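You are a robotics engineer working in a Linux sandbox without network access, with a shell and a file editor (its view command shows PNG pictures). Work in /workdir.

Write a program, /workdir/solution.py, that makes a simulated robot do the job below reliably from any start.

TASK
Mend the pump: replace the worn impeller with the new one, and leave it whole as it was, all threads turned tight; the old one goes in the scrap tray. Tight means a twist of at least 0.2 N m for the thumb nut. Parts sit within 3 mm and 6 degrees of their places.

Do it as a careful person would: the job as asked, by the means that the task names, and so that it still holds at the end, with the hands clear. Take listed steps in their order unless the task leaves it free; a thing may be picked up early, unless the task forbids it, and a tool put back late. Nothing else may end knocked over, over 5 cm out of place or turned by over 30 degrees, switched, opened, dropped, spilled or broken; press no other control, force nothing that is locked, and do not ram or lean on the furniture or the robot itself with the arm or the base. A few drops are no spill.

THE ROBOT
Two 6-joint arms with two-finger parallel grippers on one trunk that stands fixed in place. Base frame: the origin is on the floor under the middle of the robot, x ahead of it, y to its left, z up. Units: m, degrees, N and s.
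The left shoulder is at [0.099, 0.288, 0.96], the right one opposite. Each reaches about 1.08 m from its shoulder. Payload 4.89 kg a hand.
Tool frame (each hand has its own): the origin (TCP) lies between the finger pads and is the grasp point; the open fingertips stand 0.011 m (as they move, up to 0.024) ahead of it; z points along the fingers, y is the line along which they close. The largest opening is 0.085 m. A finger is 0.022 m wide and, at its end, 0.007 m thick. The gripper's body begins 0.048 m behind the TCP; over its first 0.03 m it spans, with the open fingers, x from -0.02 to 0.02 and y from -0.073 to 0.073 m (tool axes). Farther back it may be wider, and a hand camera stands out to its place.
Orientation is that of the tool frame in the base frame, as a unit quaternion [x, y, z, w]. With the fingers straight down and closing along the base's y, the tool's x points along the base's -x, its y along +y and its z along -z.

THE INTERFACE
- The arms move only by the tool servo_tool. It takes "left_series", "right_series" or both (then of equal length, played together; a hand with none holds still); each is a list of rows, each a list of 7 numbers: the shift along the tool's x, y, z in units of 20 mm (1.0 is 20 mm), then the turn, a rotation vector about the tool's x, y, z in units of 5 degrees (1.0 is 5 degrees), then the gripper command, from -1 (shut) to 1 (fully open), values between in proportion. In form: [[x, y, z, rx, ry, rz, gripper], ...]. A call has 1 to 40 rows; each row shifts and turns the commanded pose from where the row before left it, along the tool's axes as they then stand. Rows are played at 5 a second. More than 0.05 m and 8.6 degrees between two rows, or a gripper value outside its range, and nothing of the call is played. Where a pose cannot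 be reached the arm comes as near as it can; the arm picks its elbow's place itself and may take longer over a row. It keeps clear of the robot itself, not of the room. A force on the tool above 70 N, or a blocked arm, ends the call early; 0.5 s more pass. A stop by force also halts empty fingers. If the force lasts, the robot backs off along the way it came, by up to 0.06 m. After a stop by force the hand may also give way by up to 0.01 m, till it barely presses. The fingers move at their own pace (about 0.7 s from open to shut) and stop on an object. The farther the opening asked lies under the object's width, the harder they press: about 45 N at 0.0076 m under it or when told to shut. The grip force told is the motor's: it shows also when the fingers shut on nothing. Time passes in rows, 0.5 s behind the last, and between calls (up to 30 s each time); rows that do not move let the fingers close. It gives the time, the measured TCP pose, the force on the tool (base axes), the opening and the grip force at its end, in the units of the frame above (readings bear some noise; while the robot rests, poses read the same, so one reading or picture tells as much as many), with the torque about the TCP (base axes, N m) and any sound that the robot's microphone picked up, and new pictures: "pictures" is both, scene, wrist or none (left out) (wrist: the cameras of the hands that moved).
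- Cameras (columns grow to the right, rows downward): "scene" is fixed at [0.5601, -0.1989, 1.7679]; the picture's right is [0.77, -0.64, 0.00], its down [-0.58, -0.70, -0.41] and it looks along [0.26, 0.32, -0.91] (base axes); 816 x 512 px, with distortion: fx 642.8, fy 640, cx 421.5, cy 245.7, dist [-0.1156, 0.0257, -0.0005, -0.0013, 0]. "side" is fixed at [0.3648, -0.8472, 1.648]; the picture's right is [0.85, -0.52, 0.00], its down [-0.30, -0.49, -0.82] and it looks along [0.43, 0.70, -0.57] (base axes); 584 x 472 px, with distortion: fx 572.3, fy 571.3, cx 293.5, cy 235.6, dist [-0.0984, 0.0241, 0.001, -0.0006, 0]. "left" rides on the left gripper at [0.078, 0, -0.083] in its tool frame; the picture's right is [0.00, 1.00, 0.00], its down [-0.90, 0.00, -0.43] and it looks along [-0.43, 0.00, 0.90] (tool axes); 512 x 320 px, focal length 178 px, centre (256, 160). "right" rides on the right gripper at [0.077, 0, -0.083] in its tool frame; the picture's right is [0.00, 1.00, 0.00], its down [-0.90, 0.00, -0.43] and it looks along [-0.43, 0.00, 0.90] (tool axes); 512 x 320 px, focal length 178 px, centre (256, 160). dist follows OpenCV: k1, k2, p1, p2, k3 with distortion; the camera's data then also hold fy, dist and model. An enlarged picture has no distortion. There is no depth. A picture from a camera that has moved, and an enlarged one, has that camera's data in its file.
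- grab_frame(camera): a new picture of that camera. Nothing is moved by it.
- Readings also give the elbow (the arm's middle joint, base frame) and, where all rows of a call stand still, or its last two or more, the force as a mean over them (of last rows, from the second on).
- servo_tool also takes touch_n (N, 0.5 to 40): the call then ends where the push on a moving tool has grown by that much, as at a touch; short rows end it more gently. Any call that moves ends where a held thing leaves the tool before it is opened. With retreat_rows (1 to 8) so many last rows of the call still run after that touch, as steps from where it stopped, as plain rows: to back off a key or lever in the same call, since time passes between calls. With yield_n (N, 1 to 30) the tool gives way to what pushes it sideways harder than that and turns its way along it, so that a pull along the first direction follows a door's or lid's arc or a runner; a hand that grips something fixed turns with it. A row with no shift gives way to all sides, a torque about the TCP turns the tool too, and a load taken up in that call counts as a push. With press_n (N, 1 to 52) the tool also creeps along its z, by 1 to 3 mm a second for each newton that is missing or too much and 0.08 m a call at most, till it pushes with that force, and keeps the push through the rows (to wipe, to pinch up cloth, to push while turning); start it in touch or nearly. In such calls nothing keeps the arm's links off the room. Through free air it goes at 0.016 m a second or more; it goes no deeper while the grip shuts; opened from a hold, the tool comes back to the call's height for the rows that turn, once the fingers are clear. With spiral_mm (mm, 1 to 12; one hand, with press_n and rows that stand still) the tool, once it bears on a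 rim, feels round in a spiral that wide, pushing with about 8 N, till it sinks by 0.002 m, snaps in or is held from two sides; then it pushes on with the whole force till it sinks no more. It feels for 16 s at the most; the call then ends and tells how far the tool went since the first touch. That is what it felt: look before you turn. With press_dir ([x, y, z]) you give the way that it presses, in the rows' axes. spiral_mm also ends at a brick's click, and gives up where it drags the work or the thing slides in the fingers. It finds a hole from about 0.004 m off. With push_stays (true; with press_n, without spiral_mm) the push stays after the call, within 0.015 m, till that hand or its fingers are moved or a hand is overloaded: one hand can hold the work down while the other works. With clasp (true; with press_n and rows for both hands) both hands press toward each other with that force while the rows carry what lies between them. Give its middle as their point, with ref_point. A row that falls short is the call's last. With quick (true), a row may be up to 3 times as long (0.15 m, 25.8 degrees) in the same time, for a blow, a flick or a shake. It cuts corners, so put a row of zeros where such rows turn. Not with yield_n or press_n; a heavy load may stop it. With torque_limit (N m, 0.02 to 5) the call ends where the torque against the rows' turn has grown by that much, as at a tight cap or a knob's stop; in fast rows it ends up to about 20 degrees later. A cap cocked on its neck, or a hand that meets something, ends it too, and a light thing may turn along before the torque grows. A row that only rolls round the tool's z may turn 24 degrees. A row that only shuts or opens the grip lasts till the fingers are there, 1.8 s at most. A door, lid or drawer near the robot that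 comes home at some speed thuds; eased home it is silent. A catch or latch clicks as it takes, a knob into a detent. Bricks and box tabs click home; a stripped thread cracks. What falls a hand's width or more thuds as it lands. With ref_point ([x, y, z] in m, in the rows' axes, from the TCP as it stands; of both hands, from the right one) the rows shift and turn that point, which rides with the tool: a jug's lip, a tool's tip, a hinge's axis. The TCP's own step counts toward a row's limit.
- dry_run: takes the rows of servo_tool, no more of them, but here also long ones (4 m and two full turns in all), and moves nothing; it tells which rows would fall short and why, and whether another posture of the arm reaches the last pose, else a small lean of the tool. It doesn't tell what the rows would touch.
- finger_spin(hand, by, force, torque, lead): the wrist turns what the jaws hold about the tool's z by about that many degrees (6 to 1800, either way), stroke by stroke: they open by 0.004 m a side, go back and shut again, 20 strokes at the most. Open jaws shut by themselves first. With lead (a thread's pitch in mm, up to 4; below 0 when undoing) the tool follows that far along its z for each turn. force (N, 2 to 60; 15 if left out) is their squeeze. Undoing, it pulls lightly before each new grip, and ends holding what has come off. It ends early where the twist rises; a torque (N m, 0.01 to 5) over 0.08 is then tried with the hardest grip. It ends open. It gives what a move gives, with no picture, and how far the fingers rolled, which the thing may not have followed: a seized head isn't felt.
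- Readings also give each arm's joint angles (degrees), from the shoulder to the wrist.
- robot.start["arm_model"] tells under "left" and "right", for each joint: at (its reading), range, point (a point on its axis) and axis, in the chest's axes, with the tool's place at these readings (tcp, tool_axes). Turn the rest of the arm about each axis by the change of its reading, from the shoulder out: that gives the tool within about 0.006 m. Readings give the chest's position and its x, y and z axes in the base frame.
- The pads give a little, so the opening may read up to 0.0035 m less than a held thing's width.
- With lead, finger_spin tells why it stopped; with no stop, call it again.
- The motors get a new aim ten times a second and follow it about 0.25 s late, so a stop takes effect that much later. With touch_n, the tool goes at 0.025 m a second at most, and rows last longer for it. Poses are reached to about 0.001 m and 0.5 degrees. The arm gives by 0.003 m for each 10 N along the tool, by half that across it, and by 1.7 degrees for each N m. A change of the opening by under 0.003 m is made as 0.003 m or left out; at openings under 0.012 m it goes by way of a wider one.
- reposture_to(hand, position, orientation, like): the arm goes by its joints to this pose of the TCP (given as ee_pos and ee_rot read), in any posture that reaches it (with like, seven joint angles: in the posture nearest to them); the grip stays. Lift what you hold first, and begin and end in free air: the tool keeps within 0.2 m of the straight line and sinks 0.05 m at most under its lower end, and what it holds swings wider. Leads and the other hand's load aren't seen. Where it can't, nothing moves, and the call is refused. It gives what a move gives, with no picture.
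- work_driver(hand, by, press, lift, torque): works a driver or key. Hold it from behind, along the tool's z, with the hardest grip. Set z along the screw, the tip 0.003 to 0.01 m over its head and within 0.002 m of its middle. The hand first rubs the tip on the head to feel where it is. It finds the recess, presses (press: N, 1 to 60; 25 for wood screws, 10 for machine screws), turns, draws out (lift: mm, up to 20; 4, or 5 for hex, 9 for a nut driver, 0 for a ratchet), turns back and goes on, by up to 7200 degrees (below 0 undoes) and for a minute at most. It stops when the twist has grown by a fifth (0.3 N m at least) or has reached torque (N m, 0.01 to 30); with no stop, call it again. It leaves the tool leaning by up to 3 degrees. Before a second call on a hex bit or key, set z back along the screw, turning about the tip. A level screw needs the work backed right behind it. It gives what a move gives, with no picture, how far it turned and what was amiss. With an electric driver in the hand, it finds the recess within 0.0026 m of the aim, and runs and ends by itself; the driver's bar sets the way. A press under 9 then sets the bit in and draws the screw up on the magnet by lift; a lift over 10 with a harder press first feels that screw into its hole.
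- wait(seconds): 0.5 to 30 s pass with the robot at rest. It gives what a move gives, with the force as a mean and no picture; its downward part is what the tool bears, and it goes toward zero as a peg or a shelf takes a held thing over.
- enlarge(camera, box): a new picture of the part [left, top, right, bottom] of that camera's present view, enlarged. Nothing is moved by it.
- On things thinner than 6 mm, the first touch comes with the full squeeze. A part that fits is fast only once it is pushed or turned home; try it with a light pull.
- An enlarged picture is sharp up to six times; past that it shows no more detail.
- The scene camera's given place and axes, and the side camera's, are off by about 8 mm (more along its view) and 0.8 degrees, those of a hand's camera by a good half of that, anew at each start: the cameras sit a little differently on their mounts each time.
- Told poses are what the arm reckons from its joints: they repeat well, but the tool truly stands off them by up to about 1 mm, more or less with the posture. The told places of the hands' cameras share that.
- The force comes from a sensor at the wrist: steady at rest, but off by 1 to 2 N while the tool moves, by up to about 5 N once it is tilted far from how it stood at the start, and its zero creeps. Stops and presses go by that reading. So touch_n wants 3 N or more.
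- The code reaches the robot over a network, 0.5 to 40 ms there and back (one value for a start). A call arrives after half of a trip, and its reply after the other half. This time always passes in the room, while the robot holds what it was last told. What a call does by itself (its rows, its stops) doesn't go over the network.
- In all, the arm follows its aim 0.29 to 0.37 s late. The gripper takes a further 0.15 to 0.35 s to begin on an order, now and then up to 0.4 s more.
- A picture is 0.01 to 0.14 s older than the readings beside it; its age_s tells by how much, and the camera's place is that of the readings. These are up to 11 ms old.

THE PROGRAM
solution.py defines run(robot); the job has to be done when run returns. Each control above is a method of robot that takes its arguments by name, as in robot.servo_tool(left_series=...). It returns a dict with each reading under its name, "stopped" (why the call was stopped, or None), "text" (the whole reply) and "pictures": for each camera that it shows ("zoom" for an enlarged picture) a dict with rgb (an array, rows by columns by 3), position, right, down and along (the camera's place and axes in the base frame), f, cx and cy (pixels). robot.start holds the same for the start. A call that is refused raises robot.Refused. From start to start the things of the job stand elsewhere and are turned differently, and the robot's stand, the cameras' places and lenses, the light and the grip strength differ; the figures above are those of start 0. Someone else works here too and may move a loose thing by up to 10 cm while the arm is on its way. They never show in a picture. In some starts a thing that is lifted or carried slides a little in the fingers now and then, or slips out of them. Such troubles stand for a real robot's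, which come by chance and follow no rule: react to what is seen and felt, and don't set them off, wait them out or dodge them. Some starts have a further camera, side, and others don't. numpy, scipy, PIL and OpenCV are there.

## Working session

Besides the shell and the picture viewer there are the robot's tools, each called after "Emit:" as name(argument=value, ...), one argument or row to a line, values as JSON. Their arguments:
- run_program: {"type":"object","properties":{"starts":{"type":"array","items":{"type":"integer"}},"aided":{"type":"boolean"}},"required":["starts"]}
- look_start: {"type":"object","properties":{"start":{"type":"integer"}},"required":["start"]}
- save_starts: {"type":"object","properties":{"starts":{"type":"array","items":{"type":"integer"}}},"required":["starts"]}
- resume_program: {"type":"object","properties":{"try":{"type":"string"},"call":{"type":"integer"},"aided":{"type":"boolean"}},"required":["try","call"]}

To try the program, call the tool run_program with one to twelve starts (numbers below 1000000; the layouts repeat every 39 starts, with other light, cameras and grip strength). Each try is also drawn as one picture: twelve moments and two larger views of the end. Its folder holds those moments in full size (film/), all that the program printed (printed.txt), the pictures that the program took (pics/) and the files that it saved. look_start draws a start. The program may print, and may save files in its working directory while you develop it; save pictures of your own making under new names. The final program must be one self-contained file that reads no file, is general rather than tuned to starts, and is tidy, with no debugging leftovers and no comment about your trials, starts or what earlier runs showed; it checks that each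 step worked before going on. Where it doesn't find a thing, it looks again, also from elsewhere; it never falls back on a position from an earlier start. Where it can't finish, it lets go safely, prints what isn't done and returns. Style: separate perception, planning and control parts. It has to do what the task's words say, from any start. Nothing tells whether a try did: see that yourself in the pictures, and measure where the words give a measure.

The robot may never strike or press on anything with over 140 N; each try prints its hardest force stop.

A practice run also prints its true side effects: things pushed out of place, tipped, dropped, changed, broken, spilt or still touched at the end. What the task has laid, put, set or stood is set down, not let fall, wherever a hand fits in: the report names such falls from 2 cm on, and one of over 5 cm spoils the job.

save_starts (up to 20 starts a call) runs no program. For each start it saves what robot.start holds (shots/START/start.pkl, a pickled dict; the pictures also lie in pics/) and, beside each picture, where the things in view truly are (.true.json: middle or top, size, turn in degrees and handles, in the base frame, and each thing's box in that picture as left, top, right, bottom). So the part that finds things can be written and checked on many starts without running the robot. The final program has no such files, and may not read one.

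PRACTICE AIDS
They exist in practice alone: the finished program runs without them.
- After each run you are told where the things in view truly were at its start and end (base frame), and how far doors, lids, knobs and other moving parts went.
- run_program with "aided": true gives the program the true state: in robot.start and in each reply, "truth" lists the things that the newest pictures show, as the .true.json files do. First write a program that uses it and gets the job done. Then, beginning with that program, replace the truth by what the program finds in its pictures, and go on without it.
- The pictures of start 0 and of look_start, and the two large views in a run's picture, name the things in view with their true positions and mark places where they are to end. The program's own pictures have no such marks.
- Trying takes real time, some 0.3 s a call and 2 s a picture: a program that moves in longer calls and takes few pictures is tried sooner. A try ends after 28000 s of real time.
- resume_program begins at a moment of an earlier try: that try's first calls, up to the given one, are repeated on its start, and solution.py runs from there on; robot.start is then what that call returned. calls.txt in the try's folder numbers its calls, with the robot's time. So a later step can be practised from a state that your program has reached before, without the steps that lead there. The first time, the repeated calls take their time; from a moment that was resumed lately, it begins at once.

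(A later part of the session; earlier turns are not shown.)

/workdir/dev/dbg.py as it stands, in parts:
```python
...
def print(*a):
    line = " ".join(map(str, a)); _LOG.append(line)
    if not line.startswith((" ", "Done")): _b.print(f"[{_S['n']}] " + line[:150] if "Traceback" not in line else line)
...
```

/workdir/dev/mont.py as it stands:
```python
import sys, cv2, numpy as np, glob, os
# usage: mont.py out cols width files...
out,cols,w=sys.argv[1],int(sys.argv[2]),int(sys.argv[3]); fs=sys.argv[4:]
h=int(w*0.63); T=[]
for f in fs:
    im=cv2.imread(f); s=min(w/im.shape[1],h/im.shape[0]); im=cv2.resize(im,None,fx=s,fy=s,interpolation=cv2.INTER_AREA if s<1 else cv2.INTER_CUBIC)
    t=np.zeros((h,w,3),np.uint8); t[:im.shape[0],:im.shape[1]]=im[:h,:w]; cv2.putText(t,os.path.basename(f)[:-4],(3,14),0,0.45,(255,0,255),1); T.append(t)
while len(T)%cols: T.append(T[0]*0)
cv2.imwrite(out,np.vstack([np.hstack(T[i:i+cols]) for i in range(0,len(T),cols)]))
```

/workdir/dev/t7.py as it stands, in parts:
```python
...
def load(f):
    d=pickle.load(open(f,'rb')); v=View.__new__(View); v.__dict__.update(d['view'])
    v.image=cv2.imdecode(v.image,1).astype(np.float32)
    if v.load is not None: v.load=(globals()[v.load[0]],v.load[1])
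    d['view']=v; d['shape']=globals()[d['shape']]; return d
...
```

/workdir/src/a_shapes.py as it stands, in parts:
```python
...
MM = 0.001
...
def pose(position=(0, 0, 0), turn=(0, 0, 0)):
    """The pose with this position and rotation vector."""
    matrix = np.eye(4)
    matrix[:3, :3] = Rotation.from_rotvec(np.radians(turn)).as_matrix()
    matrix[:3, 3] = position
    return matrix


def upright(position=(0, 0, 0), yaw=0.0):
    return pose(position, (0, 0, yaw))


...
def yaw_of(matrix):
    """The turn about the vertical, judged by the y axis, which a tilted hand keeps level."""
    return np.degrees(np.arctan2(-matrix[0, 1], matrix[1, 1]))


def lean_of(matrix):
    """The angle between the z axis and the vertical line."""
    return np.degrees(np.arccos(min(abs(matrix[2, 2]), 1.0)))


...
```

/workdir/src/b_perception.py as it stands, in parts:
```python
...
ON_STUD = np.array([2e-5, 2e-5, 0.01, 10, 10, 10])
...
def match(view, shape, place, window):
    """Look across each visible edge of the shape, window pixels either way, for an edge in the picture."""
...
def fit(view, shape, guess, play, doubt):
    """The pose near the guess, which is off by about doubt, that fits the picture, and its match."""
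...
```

```bash
cd /workdir; sed -n '305,345p' runs/012_start14/printed.txt | cut -c1-250; echo; sed -n '355,470p' runs/012_start19/printed.txt | cut -c1-250 | grep -v miss
```

```text
  #181 t360 l 5r  p[706.5  19.7 826.7] yaw-15.1 lean0.8 j7 6 gap34.6 F[ 0.1 -0.2  0. ] Tz-0.010 scrap>take>put_aside>set_down>back_off>move
      miss [0.3 0.5 0.2] [-0. -0.  0.]
  #182 enlarge {'camera': 'left', 'box': [193, 115, 309, 188]} scrap>take>put_aside>set_down>sight>view
      truth worn impeller [0.705, 0.02, 0.739] yaw -105.0 tilt 0 foot [0.725, 0.753]
    find WORN_IMPELLER guess [705.8  19.4 725.4   0.    0.  -14.8] -> [705.6  19.6 725.4  -0.   -0.  -15.2] share 0.89 (0.3s)
  #183 t363 r 1r  p[ 480.5 -520.6 1038. ] yaw-31.3 lean0.2 j7 -0 gap33.8 F[0.  0.1 0.4] Tz-0.020 scrap>take>approach>set_fingers
  #184 t366 l 16r  p[ 481.3  520.7 1039.6] yaw31.4 lean0.2 j7 0 gap34.6 F[ 0.2 -0.7 -0.2] Tz-0.010 scrap>take>approach>travel>rest>travel>move
      miss [ 1.5  0.7 -0.3] [ 0.1  0.1 -0. ]
  #185 t371 r 17r  p[704.7  19.1 823.9] yaw-14.9 lean0.3 j7 39 gap33.8 F[ 0.  -0.4  0.7] Tz0.000 scrap>take>approach>travel>move
      miss [-0.9 -0.5 -2.8] [-0.2 -0.1  0.2]
  #186 enlarge {'camera': 'right', 'box': [199, 113, 317, 187]} scrap>take>approach>sight>view
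    find WORN_IMPELLER guess [705.6  19.6 725.4   0.    0.  -15.2] -> [705.8  20.6 725.4   0.   -0.  -15.2] share 0.88 (0.3s)
  #187 t372 r 4r  p[705.7  20.  784.4] yaw-14.9 lean0.3 j7 40 gap33.8 F[ 0.1 -0.1  1. ] Tz0.000 scrap>take>grasp>reach_down>settle>move
      miss [-0.1 -0.6 -1.3] [-0.1 -0.2  0.2]
  #188 t374 r 5r {'touch_n': 5.0} p[705.4  21.2 766.4] yaw-14.9 lean0.3 j7 40 gap33.8 F[ 0.3 -0.2  0.9] Tz0.010 scrap>take>grasp>reach_down>feel
  #189 enlarge {'camera': 'right', 'box': [191, 137, 323, 219]} scrap>take>grasp>view
    grasp WORN_IMPELLER [ 0.   0.1 -0.  -0.  -0.  -0. ] share 0.83
  #190 t376 r 1r  p[705.5  20.5 766.4] yaw-15.4 lean0.2 j7 40 gap17.9 F[ 0.2 -0.1  1.3] Tz0.000 scrap>take>grasp>shut_on>set_fingers
  #191 t377 r 5r {'touch_n': 15} p[706.3  20.8 789.8] yaw-15.4 lean0.2 j7 40 gap17.9 F[ 0.3 -0.1 -0.2] Tz0.000 scrap>take>grasp>lift>feel
  #192 t378 r 2r  p[706.7  20.5 818.3] yaw-15.4 lean0.3 j7 40 gap17.9 F[ 0.2  0.  -0.2] Tz-0.010 scrap>approach>travel>move
      miss [ 0.4 -0.3 -0.9] [0.  0.1 0. ]
  #193 t381 r 13r  p[ 848.5 -250.7  845.7] yaw-1.8 lean0.7 j7 4 gap0.0 F[ 0.2 -0.1  0.6] Tz-0.010 scrap>approach>travel>move STOP row 11 (right hand): the held thing left the tool
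Setback: the worn impeller slipped out of the fingers.
  #194 t382 r 1r  p[ 848.6 -250.8  845.8] yaw-1.8 lean0.6 j7 4 gap9.9 F[0.2 0.3 0.6] Tz-0.020 recover>set_fingers
  #195 t384 r 4r  p[ 848.7 -250.6  876. ] yaw-1.8 lean0.6 j7 4 gap9.9 F[0.2 0.  0.1] Tz0.000 recover>back_off>move
      miss [0.1 0.2 0.2] [ 0. -0.  0.]
Looking for the worn impeller.
  #196 t385 r 3r  p[ 848.3 -250.2  935.6] yaw2.5 lean0.3 j7 0 gap9.9 F[0.1 0.1 0.2] Tz-0.020 scrap>seek>travel>move
      miss [-0.3  0.   0.2] [-0.2 -0.1 -0.1]
  #197 grab_frame {'camera': 'right'} scrap>seek>view
      truth worn impeller [0.829, -0.188, 0.751] yaw -69.0 tilt 30 foot [0.722, 0.779]
    find WORN_IMPELLER guess [ 848.6 -250.2  725.4    0.     0.    -1.6] -> None share 0.00 (1.3s)
  #198 enlarge {'camera': 'right', 'box': [427, 112, 512, 166]} scrap>seek>sight>view
    find WORN_IMPELLER guess [835.3 160.  777.2   0.    0.   -0. ] -> None share 0.00 (0.3s)
    find WORN_IMPELLER guess [835.3 160.  777.2   0.    0.   -0. ] -> None share 0.00 (0.3s)
  #199 t390 r 13r  p[ 479.8 -519.6 1039.4] yaw-31.5 lean0.4 j7 -0 gap9.9 F[ 0.7 -0.1  0.4] Tz-0.010 scrap>seek>rest>travel>move
      miss [ 0.   0.4 -0.5] [0.4 0.  0. ]
  #200 grab_frame {'camera': 'scene'} scrap>seek>view
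    find WORN_IMPELLER guess [ 848.6 -250.2  725.4    0.     0.    -1.6] -> None share 0.00 (4.8s)
  #201 grab_frame {'camera': 'side'} scrap>seek>view
    find WORN_IMPELLER guess [ 848.6 -250.2  725.4    0.     0.    -1.6] -> None share 0.00 (2.4s)

  #206 t393 l 4r  p[754.6 -90.2 784.7] yaw-29.4 lean0.4 j7 -2 gap34.3 F[-0.4 -0.2 -0.1] Tz0.020 fit_part>insert>take>grasp>reach_down>settle>move
  #207 t395 l 5r {'touch_n': 5.0} p[754.7 -90.5 766.3] yaw-29.9 lean0.4 j7 -2 gap34.3 F[-0.5 -0.4 -0.3] Tz0.020 fit_part>insert>take>grasp>reach_down>feel
  #208 enlarge {'camera': 'left', 'box': [193, 140, 326, 223]} fit_part>insert>take>grasp>view
    grasp NEW_IMPELLER [ 0.3 -0.1  0.   0.  -0.   0.1] share 0.91
  #209 t396 l 1r  p[754.6 -90.5 766.5] yaw-29.9 lean0.2 j7 -2 gap18.0 F[-0.4 -0.3  0.2] Tz0.020 fit_part>insert>take>grasp>shut_on>set_fingers
  #210 t398 l 5r {'touch_n': 15} p[754.5 -90.6 790.2] yaw-29.9 lean0.2 j7 -2 gap18.0 F[-0.1 -0.1 -0.9] Tz-0.010 fit_part>insert>take>grasp>lift>feel
  #211 t399 l 4r  p[754.1 -90.5 874.5] yaw-29.9 lean0.2 j7 -2 gap18.0 F[-0.1 -0.3 -0.7] Tz0.000 fit_part>insert>bring_over>travel>move
  #212 t403 l 14r  p[885.9 260.6 875.5] yaw-0.5 lean0.3 j7 1 gap18.0 F[-0.5 -0.9 -0.6] Tz0.010 fit_part>insert>bring_over>travel>move
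  #213 t404 l 2r  p[884.9 260.6 851.3] yaw-0.5 lean0.3 j7 1 gap18.0 F[-0.1 -0.4 -0.3] Tz-0.010 fit_part>insert>bring_over>travel>move
  #214 enlarge {'camera': 'left', 'box': [189, 137, 330, 225]} fit_part>insert>check_hold>view_of_load>view
      truth new impeller [0.885, 0.26, 0.824] yaw 180.0 tilt 0 foot [0.81, 0.838]
    held NEW_IMPELLER at [ 0.1  0.  41.9] change [-0.3 -0.  -0.8  0.  -1.3 -0.1] share 0.86 (5.3s)
  #215 t410 l 2r  p[885.4 260.5 842.6] yaw-0.5 lean1.3 j7 1 gap17.6 F[-0.2 -0.2 -0.1] Tz0.020 fit_part>insert>settle>move
  #216 t412 l 15r {'touch_n': 5.0} p[885.4 260.2 831.2] yaw-0.6 lean1.3 j7 1 gap17.6 F[-0.1 -0.4 -2.1] Tz0.010 fit_part>insert>feel STOP row 8 (left hand): touch; the commanded pose now lies on the row's line, as far along as the tool got
  #217 t416 l 3r {'press_n': 10, 'spiral_mm': 3} p[884.8 260.1 817.9] yaw-0.7 lean0.1 j7 1 gap17.6 F[0.  0.1 0.4] Tz0.020 fit_part>insert>wriggle STOP row 3 (left hand): it sank and bears again, or is held from two sides ** the left tool went since t
  #218 t418 l 1r  p[884.8 260.1 817.9] yaw-0.7 lean0.1 j7 1 gap34.3 F[0.  0.2 0. ] Tz0.020 fit_part>insert>release>set_fingers
  #219 t419 l 3r  p[884.7 260.  847.2] yaw-0.7 lean0.1 j7 1 gap34.3 F[ 0.   0.2 -0.5] Tz-0.010 fit_part>check_seated>back_off>move
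  #220 t420 l 2r  p[884.8 260.2 877.2] yaw-1.7 lean0.1 j7 0 gap34.3 F[ 0.4 -0.2 -0.3] Tz0.000 fit_part>check_seated>travel>move
  #221 enlarge {'camera': 'left', 'box': [207, 120, 310, 184]} fit_part>check_seated>view
      truth new impeller [0.885, 0.26, 0.791] yaw -172.0 tilt 0 foot [0.777, 0.805]
    find NEW_IMPELLER guess [884.9 260.2 776.3   0.    0.   -0.1] -> [884.6 260.1 776.4  -0.1   0.1   8.3] share 0.86 (0.3s)
Setback: the new impeller does not sit right.
  #222 t422 l 1r  p[884.7 260.2 877.2] yaw-1.7 lean0.1 j7 0 gap43.6 F[ 0.  -0.3 -0.2] Tz0.000 recover>set_fingers
  #223 t423 l 3r  p[884.5 260.1 907.4] yaw-1.7 lean0.1 j7 0 gap43.6 F[-0.1  0.1 -0.4] Tz0.000 recover>back_off>move
  #224 t424 l 1r  p[884.5 260.1 907.3] yaw-1.7 lean0.1 j7 0 gap34.3 F[-0.1 -0.2 -0.6] Tz0.000 fit_part>insert>take>approach>set_fingers
  #225 t425 l 3r  p[884.5 260.1 877.8] yaw8.3 lean0.2 j7 10 gap34.3 F[ 0.  -0.5  0.1] Tz0.020 fit_part>insert>take>approach>travel>move
  #226 enlarge {'camera': 'left', 'box': [200, 115, 317, 188]} fit_part>insert>take>approach>sight>view
    find NEW_IMPELLER guess [884.6 260.1 776.4   0.    0.    8.3] -> [885.  260.  776.4  -0.    0.    8.3] share 0.85 (0.3s)
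  #227 t427 l 4r  p[885.6 260.6 836.7] yaw8.3 lean0.2 j7 10 gap34.3 F[-0.5 -0.3  0.3] Tz0.030 fit_part>insert>take>grasp>reach_down>settle>move
  #228 t428 l 2r  p[885.7 260.7 836.9] yaw8.3 lean0.2 j7 10 gap34.3 F[-0.6 -0.2  0.2] Tz0.030 fit_part>insert>take>grasp>reach_down>settle>move
  #229 t429 l 2r  p[885.1 259.8 836.7] yaw8.3 lean0.3 j7 10 gap34.3 F[-0.2  0.   0.1] Tz0.020 fit_part>insert>take>grasp>reach_down>settle>move
  #230 t431 l 5r {'touch_n': 5.0} p[885.  259.6 817.7] yaw8.3 lean0.3 j7 10 gap34.3 F[-0.2 -0.3  0. ] Tz0.020 fit_part>insert>take>grasp>reach_down>feel
  #231 enlarge {'camera': 'left', 'box': [194, 140, 328, 223]} fit_part>insert>take>grasp>view
    grasp NEW_IMPELLER [ 0.3  0.2  0.   0.  -0.   0.1] share 0.81
  #232 t432 l 1r  p[885.  260.  817.9] yaw8.3 lean0.3 j7 10 gap18.0 F[-0.4  1.6  0.8] Tz0.010 fit_part>insert>take>grasp>shut_on>set_fingers
  #233 t434 l 5r {'touch_n': 15} p[885.  259.9 841.6] yaw8.3 lean0.3 j7 10 gap18.0 F[-0.5  0.1 -1. ] Tz-0.010 fit_part>insert>take>grasp>lift>feel
  #234 t435 l 2r  p[884.7 259.9 850.6] yaw8.3 lean0.3 j7 10 gap18.0 F[-0.1 -0.4 -1.2] Tz0.000 fit_part>insert>bring_over>travel>move
  #235 t436 l 3r  p[884.7 260.  850.5] yaw-0.0 lean0.4 j7 2 gap18.0 F[ 0.1  0.  -0.7] Tz0.000 fit_part>insert>bring_over>travel>move
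  #236 enlarge {'camera': 'left', 'box': [189, 137, 331, 226]} fit_part>insert>check_hold>view_of_load>view
    held NEW_IMPELLER at [ 0.1  0.  41.5] change [-0.   0.1 -1.1 -0.  -1.4  0.3] share 0.88 (5.1s)
  #237 t442 l 2r  p[885.6 261.  841.6] yaw0.0 lean0.9 j7 2 gap18.0 F[-0.5 -0.1 -0.3] Tz0.010 fit_part>insert>settle>move
  #238 t443 l 2r  p[886.1 259.3 841.8] yaw0.0 lean0.9 j7 2 gap18.0 F[-0.1  0.  -0.6] Tz0.010 fit_part>insert>settle>move
  #239 t444 l 2r  p[885.7 260.5 841.7] yaw0.0 lean1.4 j7 2 gap18.0 F[-0.1 -0.3 -0.3] Tz0.010 fit_part>insert>settle>move
  #240 t448 l 15r {'touch_n': 5.0} p[885.7 260.3 818. ] yaw0.0 lean1.2 j7 2 gap18.0 F[-0.1 -0.1  0.1] Tz0.000 fit_part>insert>feel STOP row 15 (left hand): touch; the commanded pose now lies on the row's line, as far along as the tool got
  #241 t450 l 1r  p[885.7 260.3 817.9] yaw0.0 lean1.2 j7 2 gap34.3 F[0.2 0.  0. ] Tz0.010 fit_part>insert>release>set_fingers
  #242 t451 l 3r  p[885.3 260.2 848.6] yaw0.0 lean1.0 j7 2 gap34.3 F[ 0.1  0.  -0.6] Tz-0.010 fit_part>check_seated>back_off>move
  #243 t452 l 2r  p[884.8 260.5 877.4] yaw-1.5 lean0.0 j7 0 gap34.3 F[ 0.  -0.3 -0.1] Tz-0.010 fit_part>check_seated>travel>move
  #244 enlarge {'camera': 'left', 'box': [207, 119, 310, 184]} fit_part>check_seated>view
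      truth new impeller [0.885, 0.26, 0.791] yaw 180.0 tilt 0 foot [0.777, 0.805]
    find NEW_IMPELLER guess [884.9 260.2 776.3   0.    0.   -0.1] -> [886.9 260.6 774.1   0.   -0.4  -0.3] share 0.91 (0.4s)
Setback: the new impeller does not sit right.
  #245 t454 l 1r  p[884.8 260.5 877.4] yaw-1.5 lean0.0 j7 0 gap43.6 F[-0.1 -0.2 -0.2] Tz0.000 recover>set_fingers
  #246 t455 l 3r  p[884.7 260.5 907.1] yaw-1.5 lean0.0 j7 0 gap43.6 F[-0.3 -0.1 -0.5] Tz0.000 recover>back_off>move
  #247 t456 l 1r  p[884.7 260.5 907.1] yaw-1.5 lean0.0 j7 0 gap34.3 F[-0.2 -0.2 -0.6] Tz0.000 fit_part>insert>take>approach>set_fingers
  #248 t457 l 2r  p[886.4 260.8 875.2] yaw-0.5 lean0.4 j7 1 gap34.3 F[-0.5 -0.6 -0.1] Tz0.010 fit_part>insert>take>approach>travel>move
  #249 enlarge {'camera': 'left', 'box': [200, 115, 317, 188]} fit_part>insert>take>approach>sight>view
    find NEW_IMPELLER guess [886.9 260.6 774.1   0.    0.   -0.3] -> [886.3 260.1 774.4   0.   -0.   -0.2] share 0.86 (0.3s)
  #250 t459 l 4r  p[886.2 259.6 834.6] yaw-0.0 lean0.0 j7 2 gap34.3 F[-0.5 -0.1  0.1] Tz0.010 fit_part>insert>take>grasp>reach_down>settle>move
  #251 t460 l 5r {'touch_n': 5.0} p[886.3 259.7 815.4] yaw-0.0 lean0.0 j7 2 gap34.3 F[-0.4 -0.5  0.4] Tz0.020 fit_part>insert>take>grasp>reach_down>feel
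  #252 enlarge {'camera': 'left', 'box': [194, 140, 327, 224]} fit_part>insert>take>grasp>view
    grasp NEW_IMPELLER [ 0.8  0.5  0.   0.  -0.   0. ] share 0.75
  #253 t462 l 1r  p[886.4 259.8 815.5] yaw-0.0 lean0.0 j7 2 gap18.0 F[-0.2  0.   0.7] Tz0.030 fit_part>insert>take>grasp>shut_on>set_fingers
  #254 t464 l 5r {'touch_n': 15} p[886.1 259.7 839.5] yaw-0.0 lean0.0 j7 2 gap18.0 F[ 0.4 -0.4 -0.6] Tz0.000 fit_part>insert>take>grasp>lift>feel
  #255 t465 l 2r  p[885.9 259.8 850.7] yaw-0.0 lean0.0 j7 2 gap18.0 F[-0.2 -0.2 -1.1] Tz-0.020 fit_part>insert>bring_over>travel>move
  #256 t466 l 2r  p[885.  260.3 850.7] yaw-0.0 lean0.0 j7 2 gap18.0 F[-0.4 -0.2 -0.9] Tz-0.010 fit_part>insert>bring_over>travel>move
  #257 enlarge {'camera': 'left', 'box': [189, 137, 331, 226]} fit_part>insert>check_hold>view_of_load>view
      truth new impeller [0.884, 0.26, 0.826] yaw 173.0 tilt 0 foot [0.812, 0.84]
    held NEW_IMPELLER at [ 0.1  0.  41.1] change [ 0.9  0.  -3.4 -0.1 -1.4  6.8] share 0.88 (5.7s)
  #258 t473 l 3r  p[886.5 259.8 839.1] yaw6.8 lean1.4 j7 9 gap17.6 F[-0.5 -0.2  0. ] Tz0.000 fit_part>insert>settle>move
  #259 t474 l 2r  p[886.5 260.1 838.9] yaw6.8 lean1.4 j7 9 gap17.6 F[-0.6 -0.1  0.1] Tz0.010 fit_part>insert>settle>move
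  #260 t475 l 2r  p[886.5 260.1 838.9] yaw6.8 lean1.4 j7 9 gap17.6 F[-0.6 -0.1 -0.1] Tz0.000 fit_part>insert>settle>move
  #261 t476 l 2r  p[886.5 260.1 838.9] yaw6.8 lean1.4 j7 9 gap17.6 F[-0.5 -0.1  0. ] Tz0.000 fit_part>insert>settle>move
  #262 t479 l 15r {'touch_n': 5.0} p[887.  260.1 816.2] yaw7.3 lean1.8 j7 9 gap17.6 F[-1.2  0.   0.5] Tz0.010 fit_part>insert>feel STOP row 14 (left hand): touch; the commanded pose now lies on the row's line, as far along as the tool got
  #263 t481 l 1r  p[888.4 260.6 815.9] yaw7.3 lean1.8 j7 9 gap34.3 F[-0.2 -0.1  0. ] Tz0.010 fit_part>insert>release>set_fingers
  #264 t482 l 3r  p[889.  261.3 846.1] yaw7.3 lean1.8 j7 9 gap34.3 F[-0.3 -0.2 -0.4] Tz0.010 fit_part>check_seated>back_off>move
  #265 t483 l 3r  p[884.9 260.4 877. ] yaw-1.8 lean0.2 j7 0 gap34.3 F[ 0.1 -0.7 -0.3] Tz0.000 fit_part>check_seated>travel>move
  #266 enlarge {'camera': 'left', 'box': [207, 119, 310, 183]} fit_part>check_seated>view
      truth new impeller [0.885, 0.26, 0.791] yaw 179.0 tilt 0 foot [0.777, 0.805]
    find NEW_IMPELLER guess [884.9 260.2 776.3   0.    0.   -0.1] -> [885.1 259.8 776.3  -0.    0.1  -0.8] share 0.88 (0.3s)
Done: fit the new impeller.
  #267 t485 l 1r  p[884.9 260.4 877. ] yaw-1.8 lean0.2 j7 0 gap46.4 F[-0.2 -0.8 -0.4] Tz0.000 fit_part>insert>take>approach>set_fingers
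  #268 t487 l 6r  p[916.7 450.8 855.3] yaw14.8 lean0.2 j7 4 gap46.4 F[-0.1 -0.4  0.1] Tz0.010 fit_part>insert>take>approach>travel>move
  #269 t488 l 2r  p[916.7 449.8 820. ] yaw14.7 lean0.2 j7 4 gap46.4 F[-0.2 -0.3 -0.1] Tz0.010 fit_part>insert>take>approach>travel>move
  #270 enlarge {'camera': 'left', 'box': [182, 105, 337, 202]} fit_part>insert>take>approach>sight>view
```

```bash
cd /workdir; ls runs/012_start14/*.jpg | sed -n '28,50p'; ls runs/012_start14/pics | sed -n '28,60p' | tr '\n' ' '
```

```text
runs/012_start14/o168_028_WORN_IMPELLER.jpg
runs/012_start14/o171_029_graspWORN_IMPELLER.jpg
runs/012_start14/o177_030_heldWORN_IMPELLER.jpg
runs/012_start14/o182_031_WORN_IMPELLER.jpg
runs/012_start14/o186_032_WORN_IMPELLER.jpg
runs/012_start14/o189_033_graspWORN_IMPELLER.jpg
runs/012_start14/o197_034_WORN_IMPELLER.jpg
runs/012_start14/o198_035_WORN_IMPELLER.jpg
runs/012_start14/o198_036_WORN_IMPELLER.jpg
runs/012_start14/o200_037_WORN_IMPELLER.jpg
runs/012_start14/o201_038_WORN_IMPELLER.jpg
runs/012_start14/o203_039_WORN_IMPELLER.jpg
runs/012_start14/o204_040_WORN_IMPELLER.jpg
runs/012_start14/o204_041_WORN_IMPELLER.jpg
runs/012_start14/o206_042_WORN_IMPELLER.jpg
runs/012_start14/o207_043_WORN_IMPELLER.jpg
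runs/012_start14/o207_044_WORN_IMPELLER.jpg
runs/012_start14/o209_045_WORN_IMPELLER.jpg
runs/012_start14/o210_046_WORN_IMPELLER.jpg
runs/012_start14/o210_047_WORN_IMPELLER.jpg
runs/012_start14/o213_048_WORN_IMPELLER.jpg
runs/012_start14/o214_049_WORN_IMPELLER.jpg
runs/012_start14/o214_050_WORN_IMPELLER.jpg
029_zoom.png 033_zoom.json 033_zoom.png 039_zoom.json 039_zoom.png 094_zoom.json 094_zoom.png 100_zoom.json 100_zoom.png 103_zoom.json 103_zoom.png 152_zoom.json 152_zoom.png 157_zoom.json 157_zoom.png 162_zoom.json 162_zoom.png 165_zoom.json 165_zoom.png 172_zoom.json 172_zoom.png 178_zoom.json 178_zoom.png 182_zoom.json 182_zoom.png 185_zoom.json 185_zoom.png 192_zoom.json 192_zoom.png 197_zoom.json 197_zoom.png 202_zoom.json 202_zoom.png 
```

```bash
cd /workdir; ls runs/012_start14/pics/*right*.png | head; python3 dev/mont.py dev/m.png 2 800 $(ls runs/012_start14/pics/*right*.png | sed -n '3,6p')
```

```text
runs/012_start14/pics/000_right.png
runs/012_start14/pics/002_right.png
runs/012_start14/pics/235_right.png
runs/012_start14/pics/241_right.png
runs/012_start14/pics/244_right.png
runs/012_start14/pics/248_right.png
runs/012_start14/pics/256_right.png
runs/012_start14/pics/262_right.png
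runs/012_start14/pics/268_right.png
runs/012_start14/pics/271_right.png
```

View /workdir/dev/m.png

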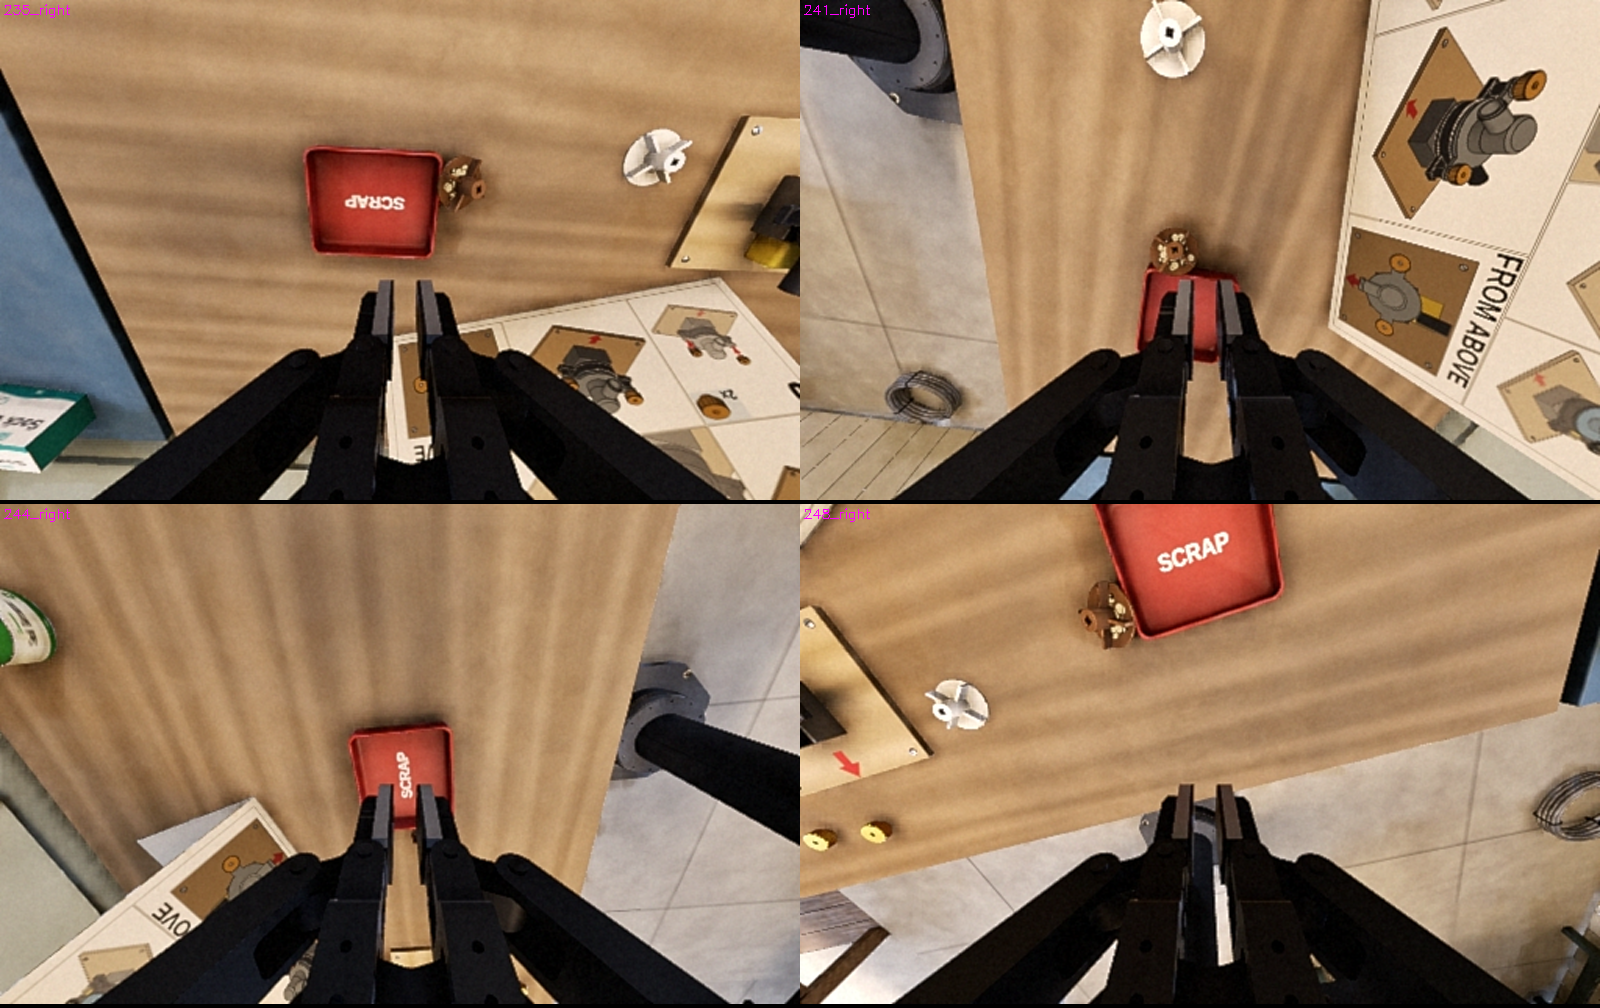

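```bash
cd /workdir; cp -r src dev/src_012; cd dev; cat > t8.py <<'EOF'
from t7 import *
# seated check: centred fit on all check_seated views, also with a wrong expectation
rows={}
for f in sorted(glob.glob('/workdir/runs/01[12]_*/v*_find_*.pkl')):
    d=pickle.load(open(f,'rb'))
    if 'check_seated' not in d['stack'] or d['shape']=='NUT': continue
    d=load(f); v,sh,g,p=d['view'],d['shape'],d['guess'],d['result']
    out=[]
    for off in ((0,0,0),(3.5,0,0),(0,3.5,0),(0,0,-4)):
        e=pose(np.array(off)*MM)@g
        c,m=fit(v,sh,upright(e[:3,3],yaw_of(p)),ON_STUD,3*MM)
        out.append(f"{(c-e)[2,3]*1000:5.1f} l{lean_of(c):4.1f} s{m.share:.2f}")
    print(f[14:25],f[-16:-4].rjust(14),f"{match(v,sh,p,2.5).share:.2f}",' | '.join(out))
EOF
python3 t8.py
```

```text
011_start13   NEW_IMPELLER 0.81   1.0 l 0.7 s0.73 |  -5.7 l 1.5 s0.54 |   1.6 l 6.6 s0.37 |   5.0 l 0.7 s0.73
011_start13   0_find_PLATE 0.80  -0.1 l 1.1 s0.57 |  -5.3 l 1.2 s0.30 |  -0.8 l 0.8 s0.19 |   3.9 l 1.1 s0.57
011_start13   4_find_COVER 0.71   0.3 l 0.2 s0.66 |  -2.6 l 2.5 s0.34 |   0.3 l 0.9 s0.21 |   4.3 l 0.2 s0.65
011_start3/   NEW_IMPELLER 0.87   0.9 l 0.3 s0.87 |  -5.4 l 1.3 s0.57 |   0.4 l 3.6 s0.27 |   4.9 l 0.3 s0.86
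011_start3/   0_find_PLATE 0.87   0.4 l 1.0 s0.63 |  -5.0 l 1.4 s0.36 |   0.3 l 2.0 s0.31 |   4.4 l 1.0 s0.62
011_start3/   4_find_COVER 0.77   0.8 l 0.3 s0.71 |  -1.8 l 2.5 s0.48 |   0.9 l 1.3 s0.30 |   4.8 l 0.3 s0.70
011_start5/   NEW_IMPELLER 0.84   0.6 l 0.3 s0.81 |  -6.1 l 1.4 s0.56 |   0.5 l 3.0 s0.23 |   4.6 l 0.3 s0.82
011_start5/   0_find_PLATE 0.83  -0.0 l 0.1 s0.78 |  -5.4 l 2.2 s0.24 |   0.6 l 1.2 s0.25 |   4.0 l 0.1 s0.78
011_start5/   4_find_COVER 0.71   1.0 l 0.2 s0.68 |  -5.1 l 0.1 s0.32 |   1.8 l 0.9 s0.23 |   5.0 l 0.2 s0.68
011_start9/   NEW_IMPELLER 0.81   0.8 l 0.6 s0.77 |  -5.4 l 1.5 s0.50 |   1.2 l 6.6 s0.40 |   4.8 l 0.6 s0.76
011_start9/   6_find_PLATE 0.83   0.7 l 0.4 s0.75 |  -4.8 l 2.1 s0.24 |  -0.8 l 0.6 s0.20 |   4.6 l 0.4 s0.76
011_start9/   0_find_COVER 0.67   0.6 l 0.3 s0.66 |  -1.8 l 2.5 s0.40 |   0.7 l 0.6 s0.28 |   4.6 l 0.3 s0.66
012_start10   NEW_IMPELLER 0.86   0.4 l 0.5 s0.85 |  -6.3 l 1.7 s0.56 |   1.0 l 6.7 s0.43 |   4.4 l 0.5 s0.85
012_start10   0_find_PLATE 0.84   2.0 l 2.6 s0.48 |  -5.3 l 6.2 s0.41 |  -1.2 l 2.9 s0.25 |   6.0 l 2.6 s0.50
012_start10   4_find_COVER 0.74   1.1 l 0.3 s0.74 |  -2.0 l 2.2 s0.38 |   1.5 l 0.8 s0.29 |   5.1 l 0.4 s0.73
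012_start11   NEW_IMPELLER 0.89   0.8 l 0.3 s0.82 |  -5.9 l 1.9 s0.60 |   1.1 l 3.5 s0.26 |   4.8 l 0.3 s0.81
012_start11   6_find_PLATE 0.82   2.5 l 1.2 s0.58 |  -3.6 l 2.1 s0.37 |   2.6 l 1.1 s0.27 |   4.2 l 5.2 s0.59
012_start11   0_find_COVER 0.78   1.3 l 0.4 s0.71 |  -1.2 l 2.6 s0.47 |   2.1 l 1.0 s0.27 |   5.3 l 0.4 s0.71
012_start12   NEW_IMPELLER 0.87   0.3 l 0.2 s0.80 |  -3.9 l 6.9 s0.37 |   0.9 l 3.4 s0.21 |   4.3 l 0.2 s0.80
012_start12   1_find_PLATE 0.75   0.1 l 0.8 s0.64 |  -4.3 l 3.8 s0.25 |   1.3 l 1.0 s0.19 |   4.1 l 0.8 s0.64
012_start12   5_find_COVER 0.74   0.2 l 0.4 s0.64 |  -4.3 l 1.4 s0.31 |   1.3 l 0.9 s0.27 |   4.2 l 0.4 s0.64
012_start15   NEW_IMPELLER 0.88   0.4 l 0.7 s0.84 |  -6.4 l 1.6 s0.51 |   0.9 l 6.4 s0.42 |   4.4 l 0.7 s0.83
012_start15   9_find_PLATE 0.88   0.6 l 0.2 s0.83 |  -5.0 l 1.2 s0.33 |   2.0 l 0.6 s0.27 |   4.6 l 0.1 s0.84
012_start15   3_find_COVER 0.75   1.2 l 0.3 s0.74 |  -3.4 l 0.9 s0.34 |   2.0 l 1.1 s0.27 |   5.2 l 0.3 s0.74
012_start17   NEW_IMPELLER 0.86   1.3 l 0.7 s0.73 |  -5.5 l 2.7 s0.50 |   0.8 l 1.5 s0.22 |   5.2 l 0.7 s0.73
012_start17   7_find_PLATE 0.85   0.4 l 0.1 s0.70 |  -4.8 l 2.7 s0.22 |   1.2 l 0.5 s0.25 |   4.4 l 0.1 s0.71
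012_start17   1_find_COVER 0.67   0.2 l 0.3 s0.65 |  -4.0 l 2.0 s0.37 |   1.7 l 1.3 s0.26 |   4.1 l 0.2 s0.66
012_start19   NEW_IMPELLER 0.85  -0.3 l 0.2 s0.88 |  -3.8 l 6.0 s0.45 |  -1.4 l 2.7 s0.31 |   3.7 l 0.2 s0.88
012_start19   NEW_IMPELLER 0.92   1.5 l 0.8 s0.74 |  -5.0 l 1.5 s0.65 |   1.3 l 4.0 s0.30 |   5.5 l 0.8 s0.74
012_start19   NEW_IMPELLER 0.88   0.4 l 1.0 s0.76 |  -6.2 l 1.6 s0.66 |   0.0 l 2.8 s0.28 |   4.3 l 1.0 s0.76
012_start19   3_find_PLATE 0.83   1.0 l 0.3 s0.85 |  -4.5 l 2.0 s0.28 |  -0.2 l 0.7 s0.24 |   5.0 l 0.3 s0.85
012_start19   7_find_COVER 0.78   0.3 l 0.2 s0.74 |  -2.1 l 2.8 s0.48 |   0.6 l 1.1 s0.34 |   4.3 l 0.2 s0.74
012_start2/   NEW_IMPELLER 0.85   1.0 l 0.2 s0.82 |  -5.5 l 1.6 s0.62 |   1.0 l 1.8 s0.26 |   5.0 l 0.2 s0.82
012_start2/   9_find_PLATE 0.84   0.0 l 0.3 s0.70 |  -5.2 l 1.7 s0.32 |  -0.4 l 1.1 s0.24 |   4.0 l 0.3 s0.69
012_start2/   3_find_COVER 0.78   0.7 l 0.2 s0.78 |  -4.1 l 0.9 s0.34 |   0.8 l 0.8 s0.30 |   4.7 l 0.2 s0.77
012_start4/   NEW_IMPELLER 0.84   1.3 l 0.5 s0.80 |  -5.9 l 2.1 s0.48 |   1.1 l 3.8 s0.26 |   5.3 l 0.5 s0.80
012_start4/   9_find_PLATE 0.88   1.9 l 1.4 s0.66 |  -4.2 l 2.3 s0.24 |   0.8 l 1.0 s0.30 |   5.9 l 1.4 s0.66
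012_start4/   3_find_COVER 0.74   0.9 l 0.4 s0.64 |  -1.6 l 3.0 s0.39 |   2.1 l 0.5 s0.29 |   4.9 l 0.4 s0.64
012_start6/   NEW_IMPELLER 0.85   1.7 l 0.9 s0.72 |  -5.5 l 2.5 s0.54 |   1.3 l 2.7 s0.22 |   5.6 l 0.9 s0.72
012_start6/   6_find_PLATE 0.87   0.5 l 0.3 s0.81 |  -5.1 l 1.7 s0.29 |   0.8 l 1.0 s0.22 |   4.5 l 0.3 s0.81
012_start6/   0_find_COVER 0.69   0.9 l 0.2 s0.70 |  -3.2 l 1.6 s0.36 |   1.1 l 0.5 s0.29 |   4.9 l 0.2 s0.69
012_start7/   NEW_IMPELLER 0.85   0.8 l 0.1 s0.81 |  -5.6 l 1.6 s0.50 |   0.8 l 3.5 s0.23 |   4.8 l 0.1 s0.81
012_start7/   5_find_PLATE 0.78   0.9 l 0.6 s0.75 |  -4.7 l 2.3 s0.28 |  -0.8 l 1.6 s0.20 |   4.9 l 0.6 s0.75
012_start7/   9_find_COVER 0.72   0.3 l 0.4 s0.56 |  -5.3 l 0.8 s0.32 |  -0.6 l 1.1 s0.21 |   4.3 l 0.4 s0.57
```

```bash
cd /workdir; ls; ls dev runs | head -120; wc -l src/*.py; cat dev/build.sh
```

```text
data
dev
pics
runs
shots
solution.py
src
start0
dev:
G.pkl
G2.pkl
G3.pkl
G4.pkl
build.sh
col.py
dbg.py
e1.py
e2.py
e3.py
e4.py
e5.py
e6.py
e7.py
edit.py
explib.py
g1.py
g2.py
g3.py
g4.py
geo.py
m.png
m1.png
m2.png
mont.py
montage.py
src_012
t1.py
t2.py
t3.py
t4.py
t5.py
t6.py
t7.py
t8.py
t_common.py

runs:
002_start0
003_start0
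004_start0
005_start0
006_start1
007_start1
008_start1
009_start1
010_start0
010_start1
011_start12
011_start13
011_start14
011_start2
011_start3
011_start4
011_start5
011_start9
012_start10
012_start11
012_start12
012_start14
012_start15
012_start17
012_start19
012_start2
012_start4
012_start6
012_start7
012_start8
  198 src/a_shapes.py
  377 src/b_perception.py
  195 src/c_planning.py
  146 src/d_control.py
  504 src/e_job.py
 1420 total
#!/bin/bash
cd /workdir
cat src/[a-e]_*.py > solution.py
if [ "$1" != clean ]; then cat dev/dbg.py >> solution.py; fi
python3 -c "import ast,sys; ast.parse(open('/workdir/solution.py').read())" && wc -l solution.py
```

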